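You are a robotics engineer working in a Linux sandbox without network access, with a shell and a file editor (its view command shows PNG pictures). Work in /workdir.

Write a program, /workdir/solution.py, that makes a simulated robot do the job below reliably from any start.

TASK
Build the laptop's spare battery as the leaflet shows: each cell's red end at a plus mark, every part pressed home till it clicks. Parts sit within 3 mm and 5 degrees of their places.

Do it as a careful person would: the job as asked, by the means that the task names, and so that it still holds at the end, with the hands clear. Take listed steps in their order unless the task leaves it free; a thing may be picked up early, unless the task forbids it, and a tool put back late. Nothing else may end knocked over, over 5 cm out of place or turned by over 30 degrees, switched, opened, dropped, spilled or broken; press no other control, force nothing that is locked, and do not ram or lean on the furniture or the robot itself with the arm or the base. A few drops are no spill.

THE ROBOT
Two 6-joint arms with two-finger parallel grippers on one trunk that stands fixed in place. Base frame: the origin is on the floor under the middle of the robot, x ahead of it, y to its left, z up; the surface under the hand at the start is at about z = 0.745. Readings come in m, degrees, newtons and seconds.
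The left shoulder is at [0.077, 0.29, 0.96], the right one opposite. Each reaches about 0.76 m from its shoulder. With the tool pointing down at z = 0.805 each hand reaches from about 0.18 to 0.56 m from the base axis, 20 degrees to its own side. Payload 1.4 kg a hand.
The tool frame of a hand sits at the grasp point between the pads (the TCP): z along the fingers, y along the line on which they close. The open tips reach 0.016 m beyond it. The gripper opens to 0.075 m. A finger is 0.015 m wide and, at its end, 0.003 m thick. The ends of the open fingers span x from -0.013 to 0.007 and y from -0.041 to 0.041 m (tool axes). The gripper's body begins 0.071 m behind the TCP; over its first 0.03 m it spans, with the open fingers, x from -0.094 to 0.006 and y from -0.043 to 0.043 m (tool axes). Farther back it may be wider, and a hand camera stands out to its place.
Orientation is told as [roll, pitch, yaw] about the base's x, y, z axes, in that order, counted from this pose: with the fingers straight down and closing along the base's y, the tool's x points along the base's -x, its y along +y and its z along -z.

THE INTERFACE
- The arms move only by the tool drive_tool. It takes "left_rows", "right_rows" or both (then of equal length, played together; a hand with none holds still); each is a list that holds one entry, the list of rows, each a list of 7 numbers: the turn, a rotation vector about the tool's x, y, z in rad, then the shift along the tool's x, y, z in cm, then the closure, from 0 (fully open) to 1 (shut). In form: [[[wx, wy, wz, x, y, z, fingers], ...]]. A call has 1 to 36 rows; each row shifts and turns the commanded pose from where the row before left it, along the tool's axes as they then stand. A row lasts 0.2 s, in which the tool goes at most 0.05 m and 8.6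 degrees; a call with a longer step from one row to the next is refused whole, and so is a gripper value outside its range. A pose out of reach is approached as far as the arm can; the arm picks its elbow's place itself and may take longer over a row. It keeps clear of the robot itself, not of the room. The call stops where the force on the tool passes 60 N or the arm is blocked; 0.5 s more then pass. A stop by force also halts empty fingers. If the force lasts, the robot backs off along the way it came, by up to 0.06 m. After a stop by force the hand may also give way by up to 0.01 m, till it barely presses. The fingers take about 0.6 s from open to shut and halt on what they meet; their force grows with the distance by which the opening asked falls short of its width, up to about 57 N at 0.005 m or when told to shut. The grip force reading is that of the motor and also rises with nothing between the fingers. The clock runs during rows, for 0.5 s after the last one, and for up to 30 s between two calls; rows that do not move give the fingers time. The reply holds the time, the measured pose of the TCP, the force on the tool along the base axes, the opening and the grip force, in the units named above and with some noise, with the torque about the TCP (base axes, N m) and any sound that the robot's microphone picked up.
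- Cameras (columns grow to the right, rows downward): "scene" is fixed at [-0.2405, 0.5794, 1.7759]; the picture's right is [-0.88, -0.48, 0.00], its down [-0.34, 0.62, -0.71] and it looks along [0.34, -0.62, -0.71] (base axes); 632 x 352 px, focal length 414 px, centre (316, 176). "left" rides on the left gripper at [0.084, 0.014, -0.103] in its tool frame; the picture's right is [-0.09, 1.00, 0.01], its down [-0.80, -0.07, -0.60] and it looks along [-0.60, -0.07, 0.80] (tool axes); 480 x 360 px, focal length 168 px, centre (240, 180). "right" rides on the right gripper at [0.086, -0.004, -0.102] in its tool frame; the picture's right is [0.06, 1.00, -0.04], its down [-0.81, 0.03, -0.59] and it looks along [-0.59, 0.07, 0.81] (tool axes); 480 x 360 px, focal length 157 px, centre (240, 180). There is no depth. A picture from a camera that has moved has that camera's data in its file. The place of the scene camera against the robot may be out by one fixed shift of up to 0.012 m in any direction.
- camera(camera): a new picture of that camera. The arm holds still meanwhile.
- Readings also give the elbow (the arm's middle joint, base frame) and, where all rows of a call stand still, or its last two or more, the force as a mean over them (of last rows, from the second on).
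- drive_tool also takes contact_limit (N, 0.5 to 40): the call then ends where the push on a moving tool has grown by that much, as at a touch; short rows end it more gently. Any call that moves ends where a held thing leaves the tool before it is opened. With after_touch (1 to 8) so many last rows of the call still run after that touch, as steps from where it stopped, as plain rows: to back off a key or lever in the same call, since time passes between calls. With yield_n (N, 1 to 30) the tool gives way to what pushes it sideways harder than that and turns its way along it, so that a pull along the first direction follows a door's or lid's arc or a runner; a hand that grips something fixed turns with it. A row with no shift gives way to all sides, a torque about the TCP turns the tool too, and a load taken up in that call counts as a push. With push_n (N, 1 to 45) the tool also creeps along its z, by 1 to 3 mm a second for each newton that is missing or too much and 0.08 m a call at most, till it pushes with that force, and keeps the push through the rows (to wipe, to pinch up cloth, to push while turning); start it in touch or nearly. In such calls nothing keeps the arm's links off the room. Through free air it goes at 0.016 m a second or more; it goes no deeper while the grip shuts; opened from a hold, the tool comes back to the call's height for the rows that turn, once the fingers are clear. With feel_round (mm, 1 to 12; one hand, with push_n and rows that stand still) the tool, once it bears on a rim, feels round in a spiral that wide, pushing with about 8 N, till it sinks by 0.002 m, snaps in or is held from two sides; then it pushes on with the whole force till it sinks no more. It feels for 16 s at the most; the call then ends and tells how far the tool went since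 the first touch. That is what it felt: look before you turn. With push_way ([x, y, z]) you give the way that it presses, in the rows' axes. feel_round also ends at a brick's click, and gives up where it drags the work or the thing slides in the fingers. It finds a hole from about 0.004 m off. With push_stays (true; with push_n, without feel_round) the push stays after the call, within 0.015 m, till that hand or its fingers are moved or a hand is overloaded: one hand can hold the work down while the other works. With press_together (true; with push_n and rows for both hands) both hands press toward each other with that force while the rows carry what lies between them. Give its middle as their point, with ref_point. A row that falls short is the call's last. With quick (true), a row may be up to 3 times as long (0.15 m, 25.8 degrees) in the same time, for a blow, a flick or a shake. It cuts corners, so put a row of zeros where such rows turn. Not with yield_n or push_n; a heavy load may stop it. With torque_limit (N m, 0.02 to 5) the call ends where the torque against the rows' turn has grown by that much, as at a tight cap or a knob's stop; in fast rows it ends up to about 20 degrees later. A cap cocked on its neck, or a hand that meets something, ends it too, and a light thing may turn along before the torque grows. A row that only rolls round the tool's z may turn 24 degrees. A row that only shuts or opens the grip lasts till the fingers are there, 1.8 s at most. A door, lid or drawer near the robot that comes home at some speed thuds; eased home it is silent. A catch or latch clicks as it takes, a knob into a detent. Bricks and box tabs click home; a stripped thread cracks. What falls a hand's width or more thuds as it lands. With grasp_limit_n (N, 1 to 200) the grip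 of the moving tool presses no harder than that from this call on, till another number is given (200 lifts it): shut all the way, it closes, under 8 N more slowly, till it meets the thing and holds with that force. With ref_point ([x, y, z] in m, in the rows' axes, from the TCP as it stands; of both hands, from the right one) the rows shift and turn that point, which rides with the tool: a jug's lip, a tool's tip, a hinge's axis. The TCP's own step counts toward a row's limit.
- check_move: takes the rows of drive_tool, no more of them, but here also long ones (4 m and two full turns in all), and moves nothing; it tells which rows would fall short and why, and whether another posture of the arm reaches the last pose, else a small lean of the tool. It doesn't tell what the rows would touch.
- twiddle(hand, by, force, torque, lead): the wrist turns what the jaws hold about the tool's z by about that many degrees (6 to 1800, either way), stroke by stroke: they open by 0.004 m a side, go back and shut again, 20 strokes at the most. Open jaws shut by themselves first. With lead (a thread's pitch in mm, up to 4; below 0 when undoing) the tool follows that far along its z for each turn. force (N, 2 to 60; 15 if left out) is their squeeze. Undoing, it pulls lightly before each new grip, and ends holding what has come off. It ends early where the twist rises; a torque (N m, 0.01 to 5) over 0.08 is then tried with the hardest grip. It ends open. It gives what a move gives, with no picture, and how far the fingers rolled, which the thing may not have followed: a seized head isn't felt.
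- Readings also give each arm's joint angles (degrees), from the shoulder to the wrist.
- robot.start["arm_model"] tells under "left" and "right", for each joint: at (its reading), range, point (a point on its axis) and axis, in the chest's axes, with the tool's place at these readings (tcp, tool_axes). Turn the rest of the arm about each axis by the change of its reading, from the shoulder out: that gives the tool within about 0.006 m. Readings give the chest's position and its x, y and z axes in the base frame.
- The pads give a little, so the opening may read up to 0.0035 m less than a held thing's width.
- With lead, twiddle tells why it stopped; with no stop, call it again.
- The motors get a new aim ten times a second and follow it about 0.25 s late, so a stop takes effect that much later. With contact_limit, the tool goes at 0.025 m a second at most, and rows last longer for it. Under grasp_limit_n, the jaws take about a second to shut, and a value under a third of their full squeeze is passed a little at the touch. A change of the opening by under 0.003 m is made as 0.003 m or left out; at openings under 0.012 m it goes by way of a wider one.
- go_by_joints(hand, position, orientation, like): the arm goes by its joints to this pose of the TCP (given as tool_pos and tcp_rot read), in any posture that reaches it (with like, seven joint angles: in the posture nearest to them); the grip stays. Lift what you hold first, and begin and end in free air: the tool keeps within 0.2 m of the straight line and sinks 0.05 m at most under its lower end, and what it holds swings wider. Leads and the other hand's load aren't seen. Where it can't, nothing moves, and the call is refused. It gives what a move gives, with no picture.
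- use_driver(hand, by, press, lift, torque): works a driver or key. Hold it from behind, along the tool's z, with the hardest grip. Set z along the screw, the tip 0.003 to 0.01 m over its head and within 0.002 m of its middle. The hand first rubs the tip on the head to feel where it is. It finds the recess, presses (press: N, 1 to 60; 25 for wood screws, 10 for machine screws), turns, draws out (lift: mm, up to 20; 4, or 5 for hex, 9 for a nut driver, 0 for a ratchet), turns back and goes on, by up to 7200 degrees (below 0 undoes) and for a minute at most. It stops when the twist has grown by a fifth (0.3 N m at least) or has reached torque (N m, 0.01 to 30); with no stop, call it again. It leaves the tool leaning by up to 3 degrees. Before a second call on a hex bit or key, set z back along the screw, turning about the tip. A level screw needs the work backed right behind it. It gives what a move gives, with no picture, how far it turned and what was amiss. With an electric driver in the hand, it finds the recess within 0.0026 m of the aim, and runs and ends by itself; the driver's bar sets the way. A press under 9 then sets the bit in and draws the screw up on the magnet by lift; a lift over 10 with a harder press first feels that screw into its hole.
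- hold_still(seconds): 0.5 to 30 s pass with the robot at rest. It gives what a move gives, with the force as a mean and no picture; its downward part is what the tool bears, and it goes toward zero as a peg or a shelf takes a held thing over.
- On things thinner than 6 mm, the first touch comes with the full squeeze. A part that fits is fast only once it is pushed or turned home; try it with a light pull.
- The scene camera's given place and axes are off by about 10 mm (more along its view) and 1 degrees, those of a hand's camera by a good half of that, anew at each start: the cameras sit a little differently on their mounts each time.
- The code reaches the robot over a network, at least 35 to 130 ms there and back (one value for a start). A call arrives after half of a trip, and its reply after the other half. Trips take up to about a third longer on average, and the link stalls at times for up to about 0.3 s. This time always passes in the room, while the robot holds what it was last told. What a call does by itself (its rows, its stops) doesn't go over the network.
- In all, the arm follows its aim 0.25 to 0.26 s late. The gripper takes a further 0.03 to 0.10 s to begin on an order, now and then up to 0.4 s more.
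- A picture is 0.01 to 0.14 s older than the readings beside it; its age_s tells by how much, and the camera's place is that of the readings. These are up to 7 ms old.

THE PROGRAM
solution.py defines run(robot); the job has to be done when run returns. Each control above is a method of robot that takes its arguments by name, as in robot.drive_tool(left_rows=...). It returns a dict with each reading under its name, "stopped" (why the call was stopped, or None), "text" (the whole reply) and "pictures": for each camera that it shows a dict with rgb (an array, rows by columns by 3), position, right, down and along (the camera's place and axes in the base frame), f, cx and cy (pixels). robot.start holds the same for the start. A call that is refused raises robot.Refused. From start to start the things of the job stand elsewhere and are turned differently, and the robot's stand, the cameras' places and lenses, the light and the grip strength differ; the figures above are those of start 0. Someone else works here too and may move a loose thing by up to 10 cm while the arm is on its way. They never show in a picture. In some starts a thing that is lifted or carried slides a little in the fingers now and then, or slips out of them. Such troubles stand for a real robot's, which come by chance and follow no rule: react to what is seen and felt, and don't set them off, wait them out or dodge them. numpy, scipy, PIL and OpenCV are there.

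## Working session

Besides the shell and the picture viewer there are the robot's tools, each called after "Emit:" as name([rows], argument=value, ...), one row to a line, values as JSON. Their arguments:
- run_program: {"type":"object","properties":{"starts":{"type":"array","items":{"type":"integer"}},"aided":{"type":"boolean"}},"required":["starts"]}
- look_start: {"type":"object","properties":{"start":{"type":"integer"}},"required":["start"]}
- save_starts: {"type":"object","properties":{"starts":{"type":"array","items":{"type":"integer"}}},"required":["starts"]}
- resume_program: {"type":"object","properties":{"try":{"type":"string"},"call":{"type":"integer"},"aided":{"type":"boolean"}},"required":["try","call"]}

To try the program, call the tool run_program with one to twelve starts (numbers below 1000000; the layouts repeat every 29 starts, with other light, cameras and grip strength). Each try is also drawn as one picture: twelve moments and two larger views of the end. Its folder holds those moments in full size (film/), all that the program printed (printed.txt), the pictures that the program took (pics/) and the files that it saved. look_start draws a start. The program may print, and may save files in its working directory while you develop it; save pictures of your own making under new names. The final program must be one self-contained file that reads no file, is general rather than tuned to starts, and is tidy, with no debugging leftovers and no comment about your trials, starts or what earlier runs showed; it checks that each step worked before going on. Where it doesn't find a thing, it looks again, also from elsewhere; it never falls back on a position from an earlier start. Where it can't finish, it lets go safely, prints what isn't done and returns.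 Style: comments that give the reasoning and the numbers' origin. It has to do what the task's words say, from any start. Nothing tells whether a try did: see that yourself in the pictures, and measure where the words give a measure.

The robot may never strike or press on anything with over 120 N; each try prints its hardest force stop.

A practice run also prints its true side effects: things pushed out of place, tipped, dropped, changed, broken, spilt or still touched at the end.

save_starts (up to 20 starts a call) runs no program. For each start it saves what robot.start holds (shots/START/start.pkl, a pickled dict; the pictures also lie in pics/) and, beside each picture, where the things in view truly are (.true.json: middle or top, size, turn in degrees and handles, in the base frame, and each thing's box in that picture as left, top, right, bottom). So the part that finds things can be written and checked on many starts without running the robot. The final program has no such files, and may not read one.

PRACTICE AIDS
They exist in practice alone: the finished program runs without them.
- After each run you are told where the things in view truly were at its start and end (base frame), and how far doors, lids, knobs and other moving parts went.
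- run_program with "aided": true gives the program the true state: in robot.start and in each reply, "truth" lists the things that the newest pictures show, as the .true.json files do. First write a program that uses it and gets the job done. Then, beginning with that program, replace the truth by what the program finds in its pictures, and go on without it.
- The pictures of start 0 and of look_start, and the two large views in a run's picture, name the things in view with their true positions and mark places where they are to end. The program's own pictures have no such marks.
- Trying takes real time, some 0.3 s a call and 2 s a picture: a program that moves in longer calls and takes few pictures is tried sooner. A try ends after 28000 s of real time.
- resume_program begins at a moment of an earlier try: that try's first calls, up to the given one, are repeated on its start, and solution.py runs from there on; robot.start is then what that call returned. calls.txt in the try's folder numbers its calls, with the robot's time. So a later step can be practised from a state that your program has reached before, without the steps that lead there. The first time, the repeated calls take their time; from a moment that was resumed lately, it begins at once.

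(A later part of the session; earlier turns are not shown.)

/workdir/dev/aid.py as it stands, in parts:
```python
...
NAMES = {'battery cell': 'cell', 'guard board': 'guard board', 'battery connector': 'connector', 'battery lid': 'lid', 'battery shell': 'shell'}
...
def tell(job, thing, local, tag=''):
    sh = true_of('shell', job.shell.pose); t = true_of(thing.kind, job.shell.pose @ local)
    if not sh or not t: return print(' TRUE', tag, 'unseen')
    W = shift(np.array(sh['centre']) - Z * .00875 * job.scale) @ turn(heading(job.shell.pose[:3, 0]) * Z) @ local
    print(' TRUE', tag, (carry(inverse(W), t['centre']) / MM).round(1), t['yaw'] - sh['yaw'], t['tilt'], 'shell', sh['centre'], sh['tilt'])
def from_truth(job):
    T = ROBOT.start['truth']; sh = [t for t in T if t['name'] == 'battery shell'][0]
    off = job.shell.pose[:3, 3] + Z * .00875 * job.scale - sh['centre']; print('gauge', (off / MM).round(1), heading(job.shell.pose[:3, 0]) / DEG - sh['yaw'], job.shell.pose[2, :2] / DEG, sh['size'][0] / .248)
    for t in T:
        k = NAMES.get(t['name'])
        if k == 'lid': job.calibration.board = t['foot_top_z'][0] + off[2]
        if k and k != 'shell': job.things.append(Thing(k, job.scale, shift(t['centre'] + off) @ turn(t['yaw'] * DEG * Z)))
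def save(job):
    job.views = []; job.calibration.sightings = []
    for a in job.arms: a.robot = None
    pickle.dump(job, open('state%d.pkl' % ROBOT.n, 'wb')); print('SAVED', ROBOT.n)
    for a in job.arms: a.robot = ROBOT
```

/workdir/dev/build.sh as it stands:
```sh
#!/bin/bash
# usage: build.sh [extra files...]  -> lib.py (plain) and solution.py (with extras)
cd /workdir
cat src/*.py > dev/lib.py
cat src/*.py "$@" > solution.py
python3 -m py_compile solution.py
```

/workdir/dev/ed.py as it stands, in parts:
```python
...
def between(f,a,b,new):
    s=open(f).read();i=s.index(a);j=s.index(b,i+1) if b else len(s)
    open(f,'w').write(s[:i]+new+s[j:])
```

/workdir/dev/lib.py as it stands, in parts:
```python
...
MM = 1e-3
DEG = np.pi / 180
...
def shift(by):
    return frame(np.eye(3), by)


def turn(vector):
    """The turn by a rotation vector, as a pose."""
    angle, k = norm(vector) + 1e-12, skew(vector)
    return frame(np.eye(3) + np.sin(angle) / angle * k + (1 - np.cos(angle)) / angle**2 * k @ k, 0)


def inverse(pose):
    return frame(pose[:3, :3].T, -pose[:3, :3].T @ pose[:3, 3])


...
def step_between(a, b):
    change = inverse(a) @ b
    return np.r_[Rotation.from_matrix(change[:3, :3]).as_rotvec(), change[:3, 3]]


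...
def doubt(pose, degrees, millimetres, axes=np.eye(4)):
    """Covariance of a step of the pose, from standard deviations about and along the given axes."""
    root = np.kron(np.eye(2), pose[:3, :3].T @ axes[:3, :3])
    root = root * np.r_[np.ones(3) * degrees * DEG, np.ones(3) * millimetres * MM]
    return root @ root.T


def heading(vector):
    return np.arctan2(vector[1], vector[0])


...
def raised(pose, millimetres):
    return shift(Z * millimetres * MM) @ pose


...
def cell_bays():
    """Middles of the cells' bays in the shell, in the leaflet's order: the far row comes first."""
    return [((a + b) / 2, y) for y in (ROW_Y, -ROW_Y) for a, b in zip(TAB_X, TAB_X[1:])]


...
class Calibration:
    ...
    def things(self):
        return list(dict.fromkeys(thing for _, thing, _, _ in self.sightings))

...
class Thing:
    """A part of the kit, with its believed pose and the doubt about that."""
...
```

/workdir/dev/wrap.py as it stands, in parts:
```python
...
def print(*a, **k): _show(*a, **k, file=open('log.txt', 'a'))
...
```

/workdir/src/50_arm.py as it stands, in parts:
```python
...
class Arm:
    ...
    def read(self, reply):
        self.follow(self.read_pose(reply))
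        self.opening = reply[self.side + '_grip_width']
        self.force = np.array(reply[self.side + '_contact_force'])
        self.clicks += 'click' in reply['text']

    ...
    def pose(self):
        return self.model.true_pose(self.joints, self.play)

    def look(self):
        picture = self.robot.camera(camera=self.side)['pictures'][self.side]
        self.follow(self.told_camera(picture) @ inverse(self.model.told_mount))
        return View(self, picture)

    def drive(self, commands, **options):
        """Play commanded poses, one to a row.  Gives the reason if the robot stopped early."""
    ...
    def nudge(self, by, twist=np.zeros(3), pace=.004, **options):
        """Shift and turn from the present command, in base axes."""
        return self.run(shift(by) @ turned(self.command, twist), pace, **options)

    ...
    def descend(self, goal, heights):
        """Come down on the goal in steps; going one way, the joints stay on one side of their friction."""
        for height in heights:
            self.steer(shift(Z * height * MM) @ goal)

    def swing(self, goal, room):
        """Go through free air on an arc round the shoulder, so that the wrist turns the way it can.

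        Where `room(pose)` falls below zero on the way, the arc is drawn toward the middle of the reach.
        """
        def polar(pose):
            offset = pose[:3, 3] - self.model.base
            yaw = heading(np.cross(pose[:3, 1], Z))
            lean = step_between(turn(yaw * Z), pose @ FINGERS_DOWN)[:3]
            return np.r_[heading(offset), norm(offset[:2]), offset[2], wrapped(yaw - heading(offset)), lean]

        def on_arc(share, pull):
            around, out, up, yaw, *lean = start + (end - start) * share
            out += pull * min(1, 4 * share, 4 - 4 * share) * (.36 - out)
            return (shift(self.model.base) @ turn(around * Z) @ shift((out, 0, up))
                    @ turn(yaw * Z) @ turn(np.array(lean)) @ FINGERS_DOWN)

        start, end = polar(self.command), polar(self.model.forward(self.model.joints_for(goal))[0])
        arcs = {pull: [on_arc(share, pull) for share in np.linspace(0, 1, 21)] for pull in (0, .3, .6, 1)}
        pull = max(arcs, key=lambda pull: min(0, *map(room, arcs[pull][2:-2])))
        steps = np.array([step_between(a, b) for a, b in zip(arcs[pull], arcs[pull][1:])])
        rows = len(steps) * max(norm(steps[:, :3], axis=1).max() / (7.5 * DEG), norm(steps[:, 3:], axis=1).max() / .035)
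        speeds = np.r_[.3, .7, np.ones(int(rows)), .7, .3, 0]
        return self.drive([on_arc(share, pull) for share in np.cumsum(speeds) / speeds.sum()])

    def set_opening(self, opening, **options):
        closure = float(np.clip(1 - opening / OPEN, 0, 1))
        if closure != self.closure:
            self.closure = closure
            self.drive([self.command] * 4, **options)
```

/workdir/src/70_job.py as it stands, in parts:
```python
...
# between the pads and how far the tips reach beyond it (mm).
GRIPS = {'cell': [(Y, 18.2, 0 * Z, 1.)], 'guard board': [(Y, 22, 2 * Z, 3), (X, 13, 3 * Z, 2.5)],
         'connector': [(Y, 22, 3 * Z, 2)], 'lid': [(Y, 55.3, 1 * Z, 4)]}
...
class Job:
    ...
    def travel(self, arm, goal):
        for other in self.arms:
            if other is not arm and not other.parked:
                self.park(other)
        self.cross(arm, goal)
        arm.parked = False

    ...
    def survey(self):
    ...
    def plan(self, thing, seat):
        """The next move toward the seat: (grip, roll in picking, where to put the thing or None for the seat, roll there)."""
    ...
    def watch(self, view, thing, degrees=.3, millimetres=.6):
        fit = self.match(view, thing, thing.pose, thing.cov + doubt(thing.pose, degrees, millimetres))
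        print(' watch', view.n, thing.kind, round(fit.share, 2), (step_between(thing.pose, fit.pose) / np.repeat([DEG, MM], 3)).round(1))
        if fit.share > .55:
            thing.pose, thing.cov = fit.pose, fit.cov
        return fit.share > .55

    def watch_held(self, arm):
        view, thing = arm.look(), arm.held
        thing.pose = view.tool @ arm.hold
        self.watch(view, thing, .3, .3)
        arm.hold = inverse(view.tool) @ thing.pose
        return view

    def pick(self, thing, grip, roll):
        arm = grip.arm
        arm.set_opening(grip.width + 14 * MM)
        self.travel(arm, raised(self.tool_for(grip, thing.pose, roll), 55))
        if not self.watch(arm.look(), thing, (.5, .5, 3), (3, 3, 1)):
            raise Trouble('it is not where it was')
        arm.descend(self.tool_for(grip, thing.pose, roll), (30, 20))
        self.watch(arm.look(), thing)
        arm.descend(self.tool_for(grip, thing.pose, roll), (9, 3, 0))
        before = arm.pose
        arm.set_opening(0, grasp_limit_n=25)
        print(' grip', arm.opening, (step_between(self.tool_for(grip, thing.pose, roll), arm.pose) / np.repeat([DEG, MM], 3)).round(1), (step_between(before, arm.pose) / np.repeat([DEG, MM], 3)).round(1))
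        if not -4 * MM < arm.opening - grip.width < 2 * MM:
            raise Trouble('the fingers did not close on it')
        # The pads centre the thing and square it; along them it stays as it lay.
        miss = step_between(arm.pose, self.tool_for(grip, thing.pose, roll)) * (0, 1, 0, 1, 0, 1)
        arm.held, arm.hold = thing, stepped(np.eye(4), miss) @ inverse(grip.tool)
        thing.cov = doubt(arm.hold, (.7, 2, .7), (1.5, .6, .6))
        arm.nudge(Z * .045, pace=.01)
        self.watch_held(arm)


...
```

View /workdir/v/a.png

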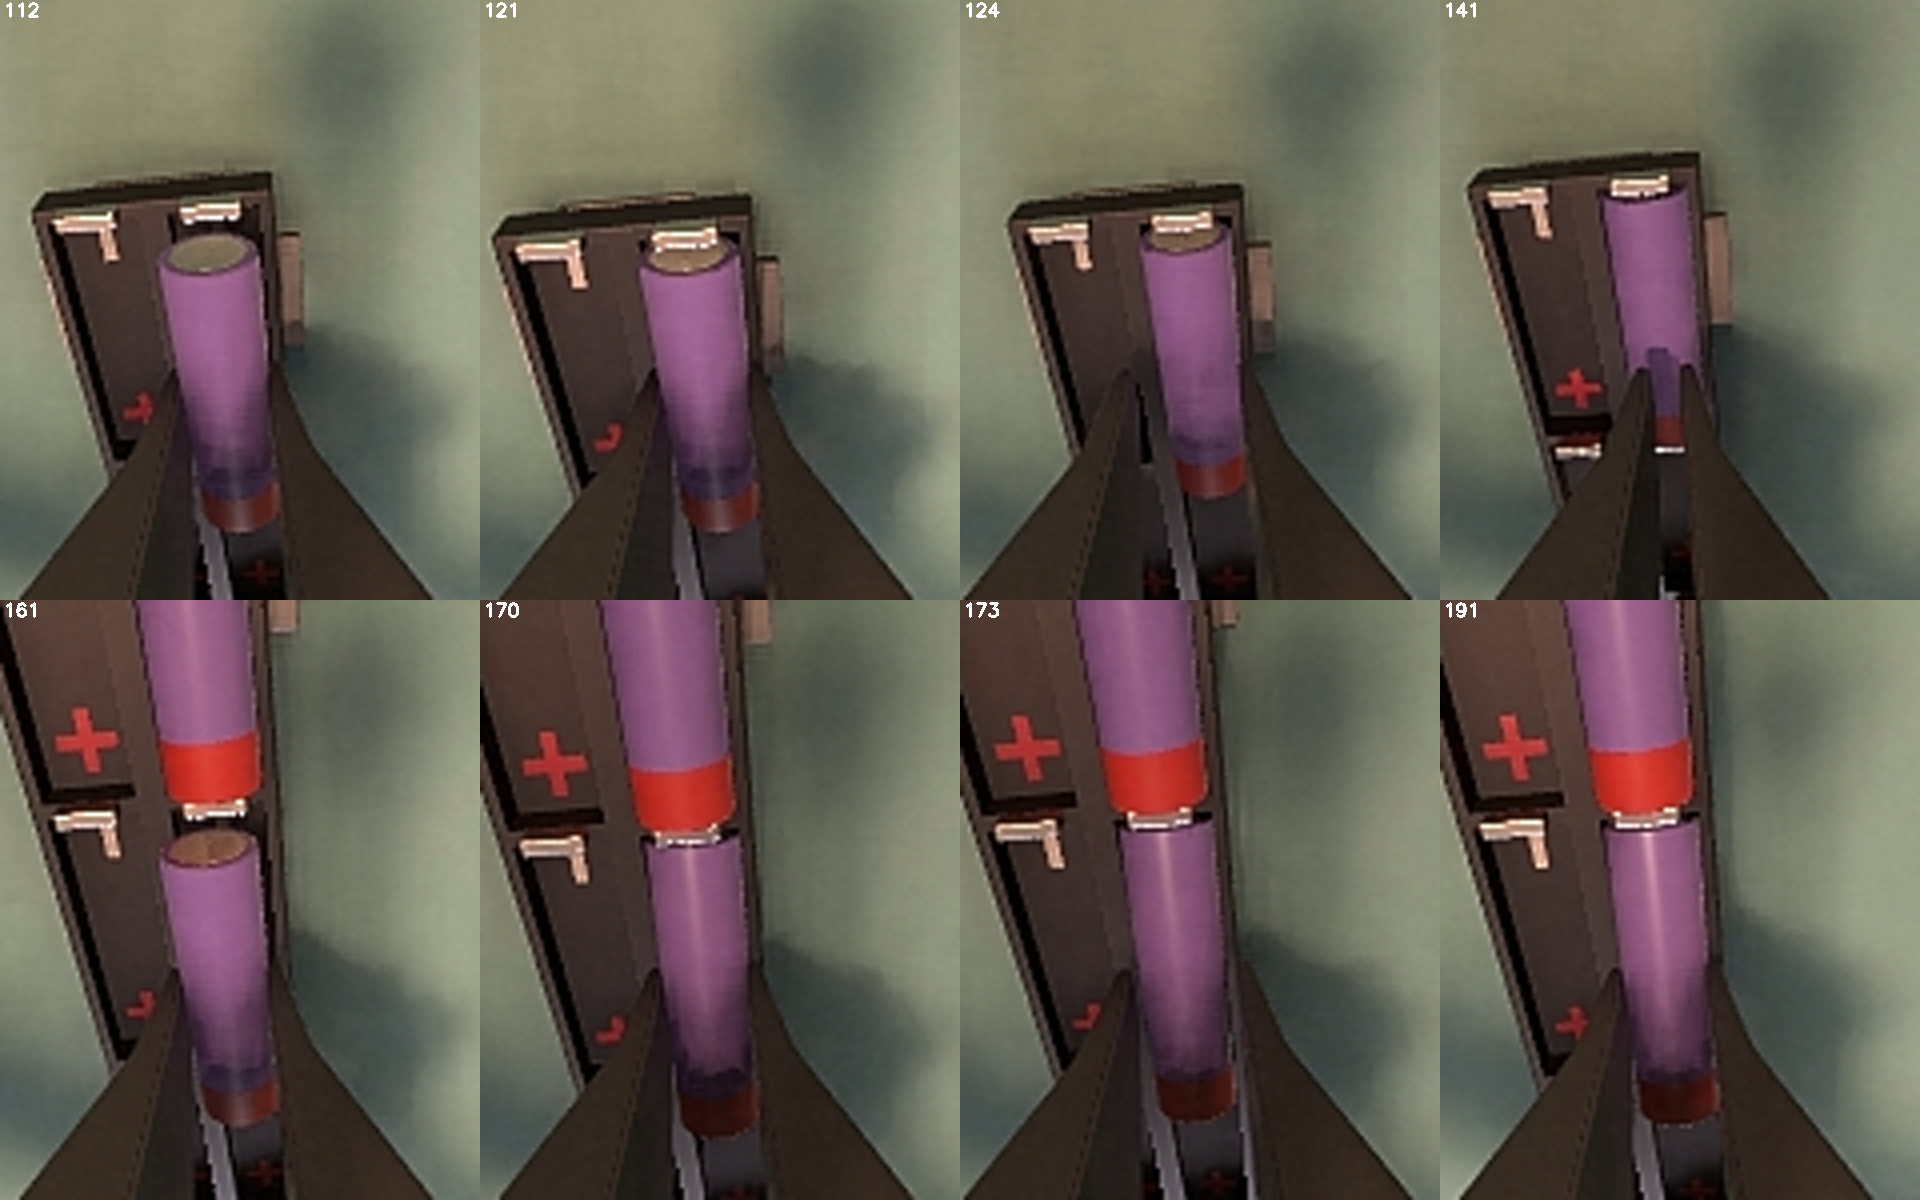

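```bash
cd /workdir && python3 - <<'E'
from dev.ed import *
sub('src/70_job.py',"0 * Z, 1.)","0 * Z, 2.)","grasp_limit_n=25","grasp_limit_n=40")
sub('src/50_arm.py',"self.clicks += 'click' in reply['text']","self.clicks += any(sound in str(reply.get('heard')) for sound in ('snap', 'click'))",
"    def swing(self",'''    def withdraw(self, millimetres):
        """Rise until the tool has truly risen: after a push the command lies far below it."""
        top = self.pose[2, 3] + millimetres * MM
        for _ in range(12):
            if top - self.pose[2, 3] > 2 * MM:
                self.nudge(Z * max(top - self.pose[2, 3], 4 * MM), pace=.008)

    def swing(self''')
between('dev/aid.py','def from_truth','def save','''def from_truth(job):
    T = ROBOT.start['truth']; sh = [t for t in T if t['name'] == 'battery shell'][0]
    G = shift(job.shell.pose[:3, 3] + Z * .00875 * job.scale) @ turn((heading(job.shell.pose[:3, 0]) - sh['yaw'] * DEG) * Z) @ shift(-np.array(sh['centre']))
    print('gauge', (step_between(np.eye(4), G) / U).round(1), (job.shell.pose[2, :2] / DEG).round(1), sh['size'][0] / .248)
    for t in T:
        k = NAMES.get(t['name'])
        if k == 'lid': job.calibration.board = t['foot_top_z'][0] + G[2, 3]
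        if k and k != 'shell': job.things.append(Thing(k, job.scale, G @ shift(t['centre']) @ turn(t['yaw'] * DEG * Z)))
''')
sub('dev/aid.py',"turn(heading(job.shell.pose[:3, 0]) * Z) @ local","turn(sh['yaw'] * DEG * Z) @ local")
E
cat > dev/x2.py <<'E'
def experiment(robot):
    job = Job(robot); job.survey(); from_truth(job)
    cells = [t for t in job.things if t.kind == 'cell']
    K = {t.kind: t for t in job.things}
    for kind, seat, hs, offs in (('cell', (*cell_bays()[0], 11.5), (17, 13.5, 11), [(x, 0) for x in (0, .6, -.6, 1.2, -1.2)]),
                                 ('guard board', (95.8, 0, 13), (13, 10, 7, 4, 2), [(0, 0), (1, 0), (-1, 0), (0, 1), (0, -1), (0, 0)]),
                                 ('lid', (0, 0, 14), (14, 11, 8, 5, 3), [(0, 0), (1, 0), (-1, 0), (0, 1), (0, -1), (0, 0)])):
      try:
        local = shift(np.array(seat) * MM * job.scale)
        for c in cells if kind == 'cell' else [K[kind]]:
            grip, roll, spot, roll2 = job.plan(c, job.shell.pose @ local)
            if spot is None and roll2 == 0: break
        else: print('no direct', kind); continue
        arm = grip.arm; print('PART', kind, arm.side, roll, grip.tool[:3, 1].round(), grip.tool[:3, 2].round(2))
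        job.pick(c, grip, roll)
        for i, off in enumerate(offs + [(0, 0)] * (kind == 'cell')):
            goal = lambda: job.shell.pose @ local @ shift(np.r_[off, 0] * MM) @ inverse(arm.hold)
            if i == 0: job.travel(arm, raised(goal(), hs[0] + 14)); job.watch(job.watch_held(arm), job.shell, .5, 1.5)
            else: arm.withdraw(hs[0] - hs[-1] + 8)
            arm.descend(goal(), (hs[0] + 6, hs[0] + 3))
            job.watch(job.watch_held(arm), job.shell)
            print(' OFF', off, end=' ')
            for h in hs:
                arm.descend(goal(), (h,)); e = step_between(job.shell.pose @ local, arm.pose @ arm.hold) / U; print(h, e[2:].round(1), end=' ')
                if e[5] > h + 1.8 and arm.force[2] > 1.5: print('BLOCK', end=''); break
            print('F', arm.force[2], end=''); tell(job, c, local)
        for f in (4, 8, 12, 16):
            n = arm.clicks; arm.drive([arm.command] * 10, push_n=f, push_way=(-arm.pose[2, :3]).tolist()); print('  f', f, (step_between(job.shell.pose @ local, arm.pose @ arm.hold) / U).round(1), arm.force, end=''); tell(job, c, local)
            if arm.clicks > n: break
        arm.look()
        arm.set_opening(grip.width + .005); arm.held = None
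        arm.withdraw(30); arm.command[:3, 3] = arm.reading[:3, 3]; c.pose = job.shell.pose @ local; c.cov = doubt(c.pose, 3, 2)
        v = arm.look(); job.watch(v, job.shell, .5, 1.5); job.watch(v, c); tell(job, c, local, 'end')
      except Trouble as e: print('TROUBLE', e); arm.set_opening(.075); arm.held = None
E
dev/build.sh dev/aid.py dev/x2.py dev/wrap.py
```

```text
(no output)
```

Emit:
run_program(starts=[0,3,8], aided=true)

```text
start 0: the program ran to its end; ended at 347 s after 289 calls; force stops 0; side effects: bp lid is still touched; picture: runs/014_start0/film.png
truly, at the start (base frame, m): battery cell middle [0.326, 0.294, 0.765], turned 86.0 degrees; battery cell middle [0.411, 0.298, 0.765], turned 105.0 degrees; battery cell middle [0.522, 0.273, 0.765], turned -19.0 degrees; battery cell middle [0.319, 0.205, 0.765], turned 86.0 degrees; battery cell middle [0.403, 0.188, 0.765], turned -115.0 degrees; battery cell middle [0.489, 0.172, 0.765], turned 0.0 degrees; guard board middle [0.375, -0.304, 0.764], turned 49.0 degrees; battery connector middle [0.265, -0.253, 0.763], turned 106.0 degrees; battery lid middle [0.447, -0.357, 0.765], turned -84.0 degrees; battery shell middle [0.414, -0.024, 0.769], turned -94.0 degrees; teal battery work board middle [0.375, -0.024, 0.753], turned -94.0 degrees; battery leaflet middle [0.715, -0.085, 0.878], turned -85.0 degrees
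truly, at the end (base frame, m): battery cell middle [0.433, 0.063, 0.777], turned -94.0 degrees; battery cell middle [0.41, 0.298, 0.765], turned 105.0 degrees; battery cell middle [0.523, 0.274, 0.765], turned -19.0 degrees; battery cell middle [0.319, 0.205, 0.765], turned 86.0 degrees; battery cell middle [0.402, 0.188, 0.765], turned -115.0 degrees; battery cell middle [0.489, 0.174, 0.765], turned 0.0 degrees; battery connector middle [0.265, -0.253, 0.763], turned 104.0 degrees; battery lid middle [0.415, -0.024, 0.781], turned -95.0 degrees; battery shell middle [0.413, -0.026, 0.769], turned -94.0 degrees; teal battery work board middle [0.375, -0.024, 0.753], turned -94.0 degrees; battery leaflet middle [0.715, -0.085, 0.878], turned -85.0 degrees

start 3: the program ran to its end; ended at 290 s after 240 calls; force stops 0; side effects: none; picture: runs/014_start3/film.png
truly, at the start (base frame, m): battery cell middle [0.374, 0.355, 0.764], turned 70.0 degrees; battery cell middle [0.477, 0.35, 0.764], turned -93.0 degrees; battery cell middle [0.572, 0.353, 0.764], turned -75.0 degrees; battery cell middle [0.361, 0.225, 0.764], turned 81.0 degrees; battery cell middle [0.473, 0.265, 0.764], turned -93.0 degrees; battery cell middle [0.575, 0.194, 0.764], turned -71.0 degrees; guard board middle [0.335, -0.288, 0.763], turned -21.0 degrees; battery connector middle [0.358, -0.229, 0.762], turned -67.0 degrees; battery lid middle [0.529, -0.218, 0.764], turned -103.0 degrees; teal battery work board middle [0.477, 0.05, 0.752], turned -93.0 degrees; battery shell middle [0.515, 0.045, 0.766], turned -93.0 degrees
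truly, at the end (base frame, m): battery cell middle [0.387, 0.308, 0.764], turned 106.0 degrees; battery cell middle [0.477, 0.351, 0.764], turned -93.0 degrees; battery cell middle [0.574, 0.354, 0.764], turned -75.0 degrees; battery cell middle [0.363, 0.225, 0.764], turned 81.0 degrees; battery cell middle [0.473, 0.265, 0.764], turned -93.0 degrees; battery cell middle [0.576, 0.195, 0.764], turned -71.0 degrees; battery connector middle [0.358, -0.229, 0.762], turned -67.0 degrees; battery lid middle [0.516, 0.044, 0.773], turned -93.0 degrees; battery shell middle [0.516, 0.044, 0.766], turned -93.0 degrees; teal battery work board middle [0.477, 0.05, 0.752], turned -93.0 degrees; battery leaflet middle [0.826, 0.071, 0.877], turned -92.0 degrees; water bottle middle [0.051, 0.712, 0.956], turned 20.0 degrees; lid middle [0.051, 0.712, 1.06], turned 20.0 degrees

start 8: the program ran to its end; ended at 375 s after 302 calls; force stops 0; side effects: the hand isn't clear of bp lid; picture: runs/014_start8/film.png
truly, at the start (base frame, m): battery cell middle [0.305, 0.292, 0.763], turned 123.0 degrees; battery cell middle [0.42, 0.317, 0.763], turned -91.0 degrees; battery cell middle [0.532, 0.254, 0.763], turned 6.0 degrees; battery cell middle [0.305, 0.172, 0.763], turned 91.0 degrees; battery cell middle [0.386, 0.237, 0.766], turned -17.0 degrees; battery cell middle [0.526, 0.201, 0.763], turned 100.0 degrees; guard board middle [0.319, -0.292, 0.761], turned -141.0 degrees; battery connector middle [0.394, -0.208, 0.761], turned 84.0 degrees; battery lid middle [0.543, -0.316, 0.763], turned -96.0 degrees; teal battery work board middle [0.428, 0.016, 0.751], turned -91.0 degrees; battery shell middle [0.465, 0.015, 0.762], turned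 -91.0 degrees
truly, at the end (base frame, m): battery cell middle [0.479, 0.098, 0.771], turned -91.0 degrees; battery cell middle [0.421, 0.317, 0.763], turned -91.0 degrees; battery cell middle [0.531, 0.256, 0.763], turned 6.0 degrees; battery cell middle [0.304, 0.172, 0.763], turned 91.0 degrees; battery cell middle [0.386, 0.236, 0.766], turned -17.0 degrees; battery cell middle [0.525, 0.201, 0.763], turned 100.0 degrees; battery lid middle [0.463, 0.014, 0.773], turned -92.0 degrees; battery shell middle [0.465, 0.014, 0.762], turned -91.0 degrees; teal battery work board middle [0.428, 0.016, 0.751], turned -91.0 degrees; battery leaflet middle [0.772, 0.106, 0.876], turned -79.0 degrees; parcel tray middle [0.684, -0.233, 0.618], turned -115.0 degrees; water bottle middle [-0.018, 0.718, 0.955], turned 48.0 degrees; pocket drive middle [0.761, -0.269, 0.626], turned -112.0 degrees
```

```bash
cd /workdir && for f in runs/014*/log.txt; do echo == $f; grep -v "^ watch" $f | tail -n +6 | cut -c1-250; done
```

```text
== runs/014_start0/log.txt
gauge [ 0.   0.   1.5 -1.   4.2 -2.4] [-0.2 -0.3] 1.028225806451613
PART cell left 0.0 [0. 1. 0.] [ 0.  0. -1.]
 grip 0.0176 [-0.2 -0.  -0.1 -0.4  0.3  0.8] [ 0.1 -0.  -0.   0.1 -0.4 -0.2]
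 OFF (0, 0) 17 [-0.   1.6  0.3 17. ] 13.5 [-0.1  1.3 -0.6 15.7] 11 [-0.1  0.8 -0.6 12. ] F 1.1 TRUE  [-0.1 -0.1 14.2] -1.0 1 shell [0.414, -0.024, 0.769] 0
 OFF (0.6, 0) 17 [-0.3  1.5 -0.3 20. ] 13.5 [-0.2  1.6 -0.3 13.7] 11 [ 0.1  0.9 -0.5 11.5] F -0.7 TRUE  [-0.1  0.9 13.2] 0.0 1 shell [0.414, -0.024, 0.769] 0
 OFF (-0.6, 0) 17 [ 0.  -0.1  0.8 19.1] 13.5 [ 0.1 -0.9 -0.1 13. ] 11 [ 0.1 -0.9  0.1 12. ] F 0.0 TRUE  [-1.1  0.8 13.2] 0.0 0 shell [0.414, -0.024, 0.769] 0
 OFF (1.2, 0) 17 [-0.   0.4  1.  19.7] 13.5 [-0.1  0.3  0.4 13.2] 11 [-0.   0.3  0.1 11.9] F -0.6 TRUE  [-0.1  0.9 13.2] -1.0 0 shell [0.414, -0.024, 0.769] 0
 OFF (-1.2, 0) 17 [-0.1  0.2 -1.4 16.6] 13.5 [-0.1 -0.9 -1.2 15.6] 11 [-0.  -1.   0.6 12.5] F 0.2 TRUE  [-1.2  1.8 14.2] -1.0 0 shell [0.414, -0.024, 0.769] 0
 OFF (0, 0) 17 [ 0.1 -1.2 -0.8 15.9] 13.5 [ 0.1  0.4  1.  12.9] 11 [ 0.2 -0.5 -0.8 10. ] F 0.6 TRUE  [-0.1  0.9 11.2] 0.0 1 shell [0.414, -0.023, 0.769] 0
  f 4 [-0.1 -0.   0.2 -0.   0.   5.6] [-0.4  1.3  3.8] TRUE  [-0.1  0.9  7.2] 0.0 1 shell [0.414, -0.023, 0.769] 0
  f 8 [ 0.   0.2  0.3 -0.   0.5  3.6] [-0.8  0.9  6.9] TRUE  [-0.1  0.9  6.2] 0.0 1 shell [0.414, -0.023, 0.769] 0
  f 12 [0.  0.3 0.4 0.1 0.3 1.7] [-1.8  1.  11.2] TRUE  [-0.1 -0.1  5.2] 0.0 1 shell [0.415, -0.023, 0.769] 0
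  f 16 [-0.1  0.5  0.4  0.3  0.9  0.7] [-3.9  0.8 15.1] TRUE  [-0.1  0.9  5.2] 0.0 1 shell [0.415, -0.023, 0.769] 0
 TRUE end [-0.1  0.9  5.2] 0.0 1 shell [0.415, -0.023, 0.769] 0
PART guard board right 0.0 [0. 1. 0.] [ 0.  0. -1.]
 grip 0.0196 [-0.2  0.2  0.2  1.1  1.   1.4] [-0.2  0.2  0.2  1.   0.7  1.2]
 OFF (0, 0) 13 [-0.1 -0.5 -0.9 14. ] 10 [-0.2 -1.9  2.6 11.5] 7 [-0.1 -2.1  1.6 10.3] BLOCKF 3.4 TRUE  [-1.9  1.7 11.7] 0.0 3 shell [0.415, -0.023, 0.769] 1
 OFF (1, 0) 13 [-0.2  1.9  1.2 12.7] 10 [-0.2  2.  -0.2  8.8] 7 [0.2 0.8 0.  7.4] 4 [0.1 0.9 0.2 4.9] 2 [-0.   1.  -0.4  1.8] F 0.4 TRUE  [ 0.3 -1.1  2.7] 0.0 3 shell [0.415, -0.023, 0.769] 0
 OFF (-1, 0) 13 [-0.2 -1.9  0.5 12.9] 10 [ 0.1 -0.9 -0.4 10.4] 7 [ 0.2 -1.6 -0.4 10. ] BLOCKF 2.7 TRUE  [-0.6 -0.5 10.7] 1.0 3 shell [0.414, -0.024, 0.769] 0
 OFF (0, 1) 13 [-0.  -0.1 -0.2 14.1] 10 [-0.1 -0.3  1.4 10.4] 7 [-0.2 -0.3  2.4  9.1] 4 [-0.1 -0.2  2.5  5.7] 2 [-0.2 -0.5  3.8  4.8] BLOCKF 5.2 TRUE  [0.  3.6 2.7] 0.0 3 shell [0.415, -0.024, 0.772] 8
 OFF (0, -1) 13 [-0.1  0.6 -0.1 12.9] 10 [-0.1  0.6 -1.9  9.9] 7 [-0.1  0.1 -1.9  9.6] BLOCKF 3.4 TRUE  [-0.4 -2.5 10.7] 1.0 3 shell [0.414, -0.024, 0.769] 0
 OFF (0, 0) 13 [ 0.5 -1.4 -2.  12.3] 10 [ 0.3 -1.  -1.1 10.2] 7 [-0.   0.4  0.8  9.5] BLOCKF 1.9 TRUE  [-0.7  0.5  9.7] 1.0 3 shell [0.414, -0.024, 0.769] 0
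  f 4 [ 0.  -0.   0.2  0.4  1.3  1.3] [-1.9 -0.1  3.8] TRUE  [0.2 1.6 1.7] 1.0 3 shell [0.414, -0.024, 0.769] 0
  f 8 [-0.1  0.3  0.1 -0.1  1.4  0.6] [-0.8 -1.   7.6] TRUE  [-0.8  1.5  1.7] 1.0 3 shell [0.414, -0.024, 0.769] 0
  f 12 [-0.2  0.8  0.1 -1.   1.6 -0.9] [-1.4 -2.2 11.7] TRUE  [ 0.3  0.6 -0.3] 1.0 4 shell [0.415, -0.023, 0.769] 4
  f 16 [-0.3  1.1  0.1 -1.1  1.5 -1.2] [-2.7 -3.9 16.2] TRUE  [ 0.3  0.6 -0.3] 1.0 4 shell [0.415, -0.023, 0.769] 4
 TRUE end [ 0.4 -0.4  1.7] 1.0 0 shell [0.415, -0.023, 0.769] 0
PART lid right 0.0 [ 0. -1.  0.] [ 0.  0. -1.]
 grip 0.0565 [-0.   0.1  0.1  1.9  0.7  1.8] [ 0.2  0.1  0.   0.4 -0.5  1. ]
 OFF (0, 0) 14 [-0.2 -1.4  0.3 15.9] 11 [-0.1 -0.6  0.9 11.5] 8 [ 0.  -0.5  0.8  8.2] 5 [ 0.  -0.4 -0.8  5. ] 3 [ 0.2 -1.3 -0.4  5.4] F 1.0 TRUE  [0.  0.  5.6] 0.0 0 shell [0.415, -0.023, 0.769] 0
 OFF (1, 0) 14 [ 0.   1.1 -1.  17.3] 11 [-0.  -0.5  0.7 13. ] 8 [ 0.   0.6 -0.1  6.9] 5 [ 0.   0.9 -0.4  5.5] 3 [ 0.1  1.1 -0.1  5.2] F 0.6 TRUE  [-0.1  1.   5.6] 0.0 1 shell [0.414, -0.025, 0.769] 0
 OFF (-1, 0) 14 [-0.  -0.5  1.2 14.4] 11 [ 0.1 -1.7  0.6 11.3] 8 [-0.1 -0.4 -1.1  6.2] 5 [-0.1 -0.3 -1.3  5.8] 3 [-0.  -1.5 -0.1  4.9] F 1.0 TRUE  [-3.1  0.7  5.6] 0.0 0 shell [0.414, -0.026, 0.769] 0
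 OFF (0, 1) 14 [ 0.1 -1.2  0.8 15.1] 11 [ 0.1  0.5  0.2 10.9] 8 [ 0.1  0.6  1.8 10. ] 5 [ 0.1 -0.2  2.9  6.8] 3 [-0.   0.2  3.2  7. ] BLOCKF 2.1 TRUE  [-2.3  3.8  7.6] 0.0 0 shell [0.414, -0.026, 0.769] 0
 OFF (0, -1) 14 [ 0.1 -2.7  1.3 20.7] 11 [-0.  -0.6 -1.8 10.7] 8 [ 0.1 -1.  -2.   7.4] 5 [ 0.2 -1.5 -1.9  5.8] 3 [ 0.2 -1.2 -0.9  5.4] F 1.5 TRUE  [-3.  -0.3  5.6] 0.0 0 shell [0.414, -0.026, 0.769] 0
 OFF (0, 0) 14 [ 0.2 -1.2  0.5 16.2] 11 [-0.   0.1  0.1 11.3] 8 [-0.1  0.7 -0.1  7.7] 5 [-0.   0.6 -0.4  7.1] 3 [-0.2 -0.   0.1  6.4] BLOCKF 2.6 TRUE  [-2.1  1.9  7.6] -1.0 0 shell [0.413, -0.026, 0.769] 0
  f 4 [-0.1  0.3 -0.1 -0.6  0.   6.3] [-0.5 -0.4  4. ] TRUE  [-2.1  1.9  6.6] -1.0 0 shell [0.413, -0.026, 0.769] 0
  f 8 [-0.1  0.3 -0.1 -0.6 -0.   5.9] [0.4 0.  7.8] TRUE  [-2.1  1.9  6.6] -1.0 0 shell [0.413, -0.026, 0.769] 0
  f 12 [-0.1  0.2 -0.1 -0.4  0.1  5.6] [-0.6  1.2 12.2] TRUE  [-2.1  1.9  6.6] -1.0 0 shell [0.413, -0.026, 0.769] 0
  f 16 [ 0.1  0.3 -0.1 -0.2  0.3  5.5] [ 0.1  2.6 16. ] TRUE  [-2.1  1.9  6.6] -1.0 0 shell [0.413, -0.026, 0.769] 0
 TRUE end [-2.1  1.9  6.6] -1.0 0 shell [0.413, -0.026, 0.769] 0
cpu 9
== runs/014_start3/log.txt
gauge [ 0.   0.   0.5 -4.8  0.2 -3.1] [ 0.5 -0.1] 0.9798387096774194
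PART cell left 0.0 [0. 1. 0.] [ 0.  0. -1.]
 grip 0.0 [-0.1  0.   0.1 -0.3  0.4  0.2] [ 0.1 -0.1  0.  -0.4 -0.3  0. ]
TROUBLE the fingers did not close on it
PART guard board right 0.0 [-1.  0.  0.] [ 0.    0.17 -0.98]
 grip 0.012 [-0.  -0.3 -0.1 -1.4 -0.2  0.2] [-0.2 -0.1  0.  -0.3  0.3  0.7]
 OFF (0, 0) 13 [-0.1  0.1 -0.1 13.6] 10 [ 0.   0.  -0.8 10.3] 7 [-0.   0.5 -0.5  6. ] 4 [ 0.2 -0.8 -0.3  3. ] 2 [ 0.1 -0.3 -0.9  3. ] F 0.6 TRUE  [-0.3 -1.1  6.9] 0.0 3 shell [0.515, 0.046, 0.766] 1
 OFF (1, 0) 13 [-0.3  1.8  0.3 11.2] 10 [-0.2  2.6 -1.   6.1] 7 [-0.3  1.4  2.6 11.8] 4 [-0.4  3.7  0.3  3.5] 2 [-0.   1.6  2.4  4. ] F 0.6 TRUE  [-0.5  1.9  8.9] 0.0 3 shell [0.515, 0.045, 0.766] 1
 OFF (-1, 0) 13 [-0.2 -1.4 -0.7 12.3] 10 [-0.2 -1.9 -0.5  9.4] 7 [ 0.4 -3.  -0.5  7.5] 4 [ 0.2  0.3 -3.4  3.5] 2 [ 0.1 -1.1 -0.9  3.1] F 0.3 TRUE  [-0.2 -3.1  6.9] 0.0 4 shell [0.515, 0.046, 0.766] 1
 OFF (0, 1) 13 [-0.1 -0.  -0.4 12.4] 10 [-0.1 -0.5  2.1 11.9] 7 [-0.1 -4.   9.8 20.2] 4 [-0.2  3.3 -0.3 -1.7] 2 [-0.3  2.8 -0.2 -1.1] F 0.3 TRUE  [-0.4 -0.1  3.9] -1.0 4 shell [0.515, 0.044, 0.766] 1
 OFF (0, -1) 13 [-0.   1.4 -1.8  4.7] 10 [ 0.2 -0.6 -1.8 10.1] 7 [ 0.  -0.4 -0.3  9.6] 4 [-0.  -0.3 -0.6  8.8] 2 [ 0.   0.3 -0.3  7.3] BLOCKF 4.1 TRUE  [-1.5  0.8 10.9] -1.0 3 shell [0.515, 0.045, 0.766] 1
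 OFF (0, 0) 13 [-0.3  1.9 -0.5  8.6] 10 [-0.4  2.5 -0.5  8.2] 7 [-0.1  0.8  1.1  8. ] 4 [-0.1  0.5  0.5  7.4] 2 [0.3 0.1 0.7 7.4] F 0.4 TRUE  [-1.3 -1.2 11.9] 0.0 3 shell [0.516, 0.046, 0.766] 1
  f 4 [ 0.4 -0.2  0.4 -0.3  0.6  6. ] [ 1.2 -0.2  5.5] TRUE  [-0.3 -1.1 10.9] 0.0 3 shell [0.516, 0.046, 0.766] 1
  f 8 [ 0.7 -0.4  0.5 -0.   2.7 -2.5] [2.4 0.5 8.9] TRUE  [-0.4 -0.1  2.9] 0.0 3 shell [0.516, 0.046, 0.766] 1
  f 12 [ 0.9 -0.4  0.5  0.5  2.6 -3.9] [ 0.6 -1.6 11.3] TRUE  [-0.5  0.9  3.9] 0.0 3 shell [0.516, 0.046, 0.765] 1
  f 16 [ 0.9 -0.3  0.6  0.2  2.6 -5. ] [-1.5 -1.6 16.4] TRUE  [-0.5  0.9  3.9] 0.0 3 shell [0.516, 0.046, 0.765] 1
 TRUE end [ 0.6 -1.7  2.9] -1.0 1 shell [0.516, 0.046, 0.766] 1
PART lid right 0.0 [ 0. -1.  0.] [-0.5   0.   -0.87]
 grip 0.0541 [ 0.1  0.   0.3  0.7 -0.5 -0.5] [-0.   0.1  0.2  1.   0.2  0.6]
 OFF (0, 0) 14 [-0.   0.2 -0.8 14.6] 11 [ 0.1 -1.9 -0.7 11. ] 8 [ 0.1 -2.1 -0.3  9.4] 5 [ 0.1 -1.4 -0.9  2.1] 3 [ 0.1 -0.8 -0.4  1.8] F -0.4 TRUE  [0.  0.  2.9] 0.0 1 shell [0.516, 0.044, 0.766] 1
 OFF (1, 0) 14 [-0.2  2.7  1.6 14. ] 11 [-0.2  2.3  1.8  9.4] 8 [-0.2  2.4  0.9  9.4] 5 [-0.2  0.6  1.3  9.7] 3 [0.2 0.1 1.2 6.3] F -1.2 TRUE  [-1.1  1.9  6.9] 1.0 1 shell [0.515, 0.043, 0.766] 1
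 OFF (-1, 0) 14 [-0.2 -1.3  0.2 12.7] 11 [ 0.3 -2.5 -2.2 10.7] 8 [ 0.3 -2.3 -1.8  6.4] 5 [-0.2 -1.6 -0.7  4.7] 3 [-0.1 -1.5  0.9  6.8] F -1.1 TRUE  [-4.1  1.8  6.9] 0.0 1 shell [0.515, 0.042, 0.766] 1
 OFF (0, 1) 14 [-0.2  0.4  1.9 14. ] 11 [ 0.1  1.   2.2 13.4] 8 [0.1 0.8 1.6 8.6] 5 [ 0.1 -0.5  4.   9.4] 3 [ 0.  -0.4  3.9  5.4] F 0.2 TRUE  [-2.3  4.9  6.9] 1.0 1 shell [0.515, 0.042, 0.766] 1
 OFF (0, -1) 14 [-0.1  1.7 -2.1  9.5] 11 [-0.1 -1.5  1.6 16.8] 8 [ 0.1 -0.7 -1.   9.3] 5 [ 0.1 -0.8 -1.3  4.2] 3 [ 0.1 -1.  -1.7  4.9] F -0.1 TRUE  [-3.  -0.2  5.9] 1.0 1 shell [0.515, 0.042, 0.766] 1
 OFF (0, 0) 14 [-0.  -0.8 -0.1 12.9] 11 [-0.   0.1  1.2 14.2] 8 [-0.2 -0.   1.5  9.6] 5 [-0.2  1.6  0.7  3.6] 3 [-0.   0.5 -0.1  3.9] F 0.4 TRUE  [-1.  -0.1  4.9] 0.0 1 shell [0.516, 0.042, 0.766] 1
  f 4 [-0.1  0.1 -0.2  0.9  0.3  3. ] [-1.7 -0.4  2.7] TRUE  [-1.  -0.1  4.9] 0.0 1 shell [0.516, 0.042, 0.766] 1
  f 8 [-0.1  0.7 -0.2 -1.1  0.2 -0.5] [-3.6 -1.6  8.2] TRUE  [-1.  -0.1  1.9] 0.0 1 shell [0.516, 0.044, 0.766] 1
  f 12 [-0.   0.8 -0.2 -1.2  0.4 -1.5] [-3.9 -2.   9.9] TRUE  [-1.1  0.9  2.9] 0.0 1 shell [0.516, 0.044, 0.765] 1
  f 16 [-0.1  0.9 -0.1 -1.9  0.2 -2.5] [-5.  -2.8 13.9] TRUE  [-1.1  0.9  2.9] 0.0 1 shell [0.516, 0.044, 0.765] 1
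 TRUE end [0.  0.  1.9] 0.0 1 shell [0.516, 0.044, 0.766] 1
cpu 7
== runs/014_start8/log.txt
gauge [  0.    0.    0.1 -11.   -1.    3.9] [ 0.4 -0.1] 0.9516129032258064
PART cell left 0.0 [ 0. -1.  0.] [ 0.  0. -1.]
 grip 0.0162 [ 0.   0.2 -0.1  0.5  0.3  0.6] [-0.1 -0.2 -0.1 -1.   0.7 -0.2]
 OFF (0, 0) 17 [-0.1  0.1 -0.9 16.2] 13.5 [-0.2 -0.1 -0.4 14.1] 11 [ 0.1 -0.7  1.5 12. ] F -1.3 TRUE  [ 0.2  1.6 14.4] 0.0 9 shell [0.465, 0.015, 0.762] 0
 OFF (0.6, 0) 17 [-0.1  0.4  0.1 19. ] 13.5 [-0.1  0.3 -0.8 12.7] 11 [-0.   0.7  1.7 11.9] F 0.3 TRUE  [ 0.2  1.6 14.4] 0.0 9 shell [0.465, 0.014, 0.762] 0
 OFF (-0.6, 0) 17 [-0.1  1.   0.2 20. ] 13.5 [ 0.1 -0.6  0.2 15.3] 11 [ 0.1 -1.4 -1.2 10.2] F -1.1 TRUE  [-0.8 -0.4 13.4] 0.0 8 shell [0.465, 0.014, 0.762] 0
 OFF (1.2, 0) 17 [-0.   1.1  0.7 20.5] 13.5 [-0.1  1.1  2.1 14.6] 11 [-0.   0.8 -1.4  8.3] F 0.3 TRUE  [ 0.2 -0.4 11.4] 0.0 9 shell [0.465, 0.014, 0.762] 0
 OFF (-1.2, 0) 17 [-0.2  1.1  0.6 21.2] 13.5 [ 0.1 -1.1 -0.8 13.4] 11 [ 0.1 -1.7  0.2 10.7] F 0.8 TRUE  [-0.8  0.6 12.4] 0.0 9 shell [0.465, 0.014, 0.762] 0
 OFF (0, 0) 17 [ 0.1 -1.5  0.7 16.8] 13.5 [-0.2  0.3  0.1 14.4] 11 [-0.1  0.4 -1.3  8.8] F 0.4 TRUE  [ 0.2 -0.4 10.4] 0.0 8 shell [0.465, 0.014, 0.762] 0
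  f 4 [-0.1  0.4 -0.   0.7  0.3  4.8] [-0.3  0.   3.3] TRUE  [0.2 0.6 7.4] 0.0 9 shell [0.465, 0.014, 0.762] 0
  f 8 [ 0.   0.4 -0.   1.1  0.6  3.6] [-2.1  1.8  8.4] TRUE  [ 0.2 -0.4  6.4] 0.0 9 shell [0.466, 0.014, 0.762] 0
  f 12 [-0.2  0.3 -0.2  1.7  0.4  2.7] [-3.1  3.3 11.3] TRUE  [0.2 0.6 6.4] 0.0 9 shell [0.466, 0.014, 0.762] 0
  f 16 [-0.2  0.2 -0.2  2.   0.3  1.5] [-5.5  4.4 15.4] TRUE  [0.2 0.6 6.4] 0.0 9 shell [0.466, 0.014, 0.762] 0
 TRUE end [ 0.2 -0.4  6.4] 0.0 9 shell [0.466, 0.014, 0.762] 0
PART guard board right 0.0 [ 0. -1.  0.] [ 0.  0. -1.]
 grip 0.0181 [ 0.2  0.   0.  -0.   0.2  0.8] [ 0.2  0.1 -0.   0.   0.1  0.7]
 OFF (0, 0) 13 [ 0.1  0.7 -0.4 10.2] 10 [ 0.2  0.6 -0.3  8.1] 7 [0.2 0.1 0.2 7.6] 4 [-0.2 -0.9  0.8  6.6] 2 [-0.2 -0.9  0.7  3.6] F -0.2 TRUE  [ 0.2 -0.4  5. ] -1.0 1 shell [0.466, 0.014, 0.762] 0
 OFF (1, 0) 13 [ 0.5 -1.4  0.9 12.6] 10 [0.1 1.3 0.4 9.7] 7 [0.1 1.6 0.5 7.2] 4 [0.1 1.1 0.6 5.1] 2 [0.1 1.1 0.7 4.8] BLOCKF 3.8 TRUE  [ 2.2 -1.4  6. ] -1.0 2 shell [0.466, 0.014, 0.762] 0
 OFF (-1, 0) 13 [-0.  -0.3  1.3 13. ] 10 [-0.1  0.4  0.2  8.2] 7 [-0.  -0.  -0.7  7.1] 4 [-0.  -0.7  0.3  3.9] 2 [-0.  -0.9  0.4  1.3] F -0.1 TRUE  [ 0.2 -1.4  3. ] -1.0 2 shell [0.466, 0.014, 0.762] 0
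 OFF (0, 1) 13 [ 0.3 -1.8  2.8 13.4] 10 [ 0.  -0.1  1.2  8.9] 7 [ 0.  -0.1  1.1  7.8] 4 [ 0.  -0.   1.4  4. ] 2 [-0.  -0.4  1.7  4.7] BLOCKF 2.4 TRUE  [1.1 1.6 7. ] -1.0 2 shell [0.465, 0.014, 0.762] 0
 OFF (0, -1) 13 [-0.   1.4 -0.3 14.3] 10 [-0.1 -0.3 -0.2 11. ] 7 [-0.   0.3 -1.3  6.5] 4 [-0.   0.2 -0.8  4. ] 2 [ 0.  -0.2 -1.1  3.5] F 1.8 TRUE  [ 2.2 -0.4  6. ] -1.0 2 shell [0.465, 0.014, 0.762] 0
 OFF (0, 0) 13 [-0.1 -0.6  0.4 13.4] 10 [-0.1  0.4 -1.3  8.4] 7 [-0.1  0.5 -1.3  7. ] 4 [ 0.2 -1.   0.6  3.6] 2 [ 0.3 -0.7  0.7  3.3] F 2.9 TRUE  [1.1 0.6 6. ] -1.0 2 shell [0.465, 0.014, 0.762] 0
  f 4 [ 0.4  0.2  0.3 -0.4  0.7  2.5] [-1.7 -1.1  5.2] TRUE  [1.1 0.6 6. ] -1.0 2 shell [0.465, 0.014, 0.762] 0
  f 8 [ 0.6  0.2  0.2 -0.3  1.2  1.9] [-1.3 -0.1  6.8] TRUE  [ 1.2 -0.4  6. ] -1.0 2 shell [0.466, 0.014, 0.762] 0
  f 12 [ 0.6 -0.  -0.  -0.7  1.9 -3.5] [-1.6 -0.8 10.6] TRUE  [-0.8 -0.4  2. ] -1.0 2 shell [0.466, 0.014, 0.762] 0
  f 16 [ 0.4 -0.2 -0.  -1.   1.9 -5.1] [-4.6  0.  14.9] TRUE  [-0.8 -0.4  2. ] -1.0 2 shell [0.466, 0.014, 0.762] 0
 TRUE end [ 0.2 -0.4  2. ] 0.0 0 shell [0.466, 0.014, 0.762] 0
PART lid right 0.0 [ 0. -1.  0.] [-0.17  0.   -0.98]
 grip 0.0524 [-0.5  0.1  0.   0.6  0.7  2.8] [-0.3 -0.  -0.2 -0.  -0.4  1. ]
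 OFF (0, 0) 14 [-0.1  0.6 -0.4 14.6] 11 [ 0.  -0.7  1.  12.3] 8 [ 0.  -1.5  1.6  8.6] 5 [-0.  -1.6  1.7  7.7] BLOCKF 1.7 TRUE  [ 1. -1. 10.] 0.0 1 shell [0.465, 0.014, 0.762] 0
 OFF (1, 0) 14 [ 0.1 -0.9  0.2 13.4] 11 [ 0.1 -0.8  0.9 12.7] 8 [ 0.1 -1.   1.8  7.7] 5 [ 0.1 -1.2  2.3  7.1] 3 [ 0.1 -0.7  1.9  4.5] F 0.6 TRUE  [ 1. -1.  7.] 0.0 1 shell [0.465, 0.014, 0.762] 0
 OFF (-1, 0) 14 [ 0.   0.2  1.  13.9] 11 [-0.  -0.9  0.9 12.7] 8 [-0.1 -2.5  1.6  8.3] 5 [-0.2 -2.5  1.9  6.2] 3 [-0.  -2.9  1.7  6.2] F 1.3 TRUE  [ 1. -1.  8.] 0.0 1 shell [0.465, 0.014, 0.762] 0
 OFF (0, 1) 14 [ 0.1 -2.   0.8 13.3] 11 [-0.   0.1  1.2 14.6] 8 [ 0.1 -0.9  2.2  9.5] 5 [-0.  -1.3  3.   6.1] 3 [-0.1 -1.   2.9  4.2] F 1.2 TRUE  [ 1. -1.  7.] 0.0 1 shell [0.465, 0.014, 0.762] 0
 OFF (0, -1) 14 [-0.2 -0.2  1.9 16.5] 11 [ 0.1 -1.6  0.6 10.8] 8 [ 0.1 -1.2  0.2 10.2] 5 [-0.1 -2.1  1.   7.9] 3 [ 0.1 -2.   0.9  4.1] F 1.4 TRUE  [ 1. -1.  7.] 0.0 1 shell [0.465, 0.014, 0.762] 0
 OFF (0, 0) 14 [ 0.2 -1.   0.8 16.1] 11 [ 0.2 -1.9  1.9 11.5] 8 [-0.3 -1.7  2.3  7.7] 5 [-0.1 -1.8  2.1  6.8] 3 [ 0.1 -2.   1.9  4.8] F 0.3 TRUE  [ 1. -1.  7.] 0.0 1 shell [0.465, 0.014, 0.762] 0
  f 4 [ 0.7  0.8  0.1 -3.   2.6  2.1] [0.9 0.6 1.7] TRUE  [0. 0. 5.] 0.0 1 shell [0.465, 0.014, 0.762] 0
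  f 8 [ 0.7  0.9  0.1 -3.5  2.9  0.2] [-1.  -0.7  7.3] TRUE  [0. 0. 4.] 0.0 1 shell [0.465, 0.014, 0.762] 0
  f 12 [ 0.9  0.9 -0.1 -3.8  3.8 -1. ] [-1.7 -1.  10.3] TRUE  [-0.  1.  4.] 0.0 1 shell [0.465, 0.015, 0.762] 0
  f 16 [ 1.   1.  -0.1 -4.3  4.5 -2.4] [-2.7 -2.6 14.8] TRUE  [-0.  0.  4.] 0.0 1 shell [0.466, 0.015, 0.762] 0
 TRUE end [ 0. -2.  6.] -1.0 2 shell [0.465, 0.014, 0.762] 0
cpu 9
```

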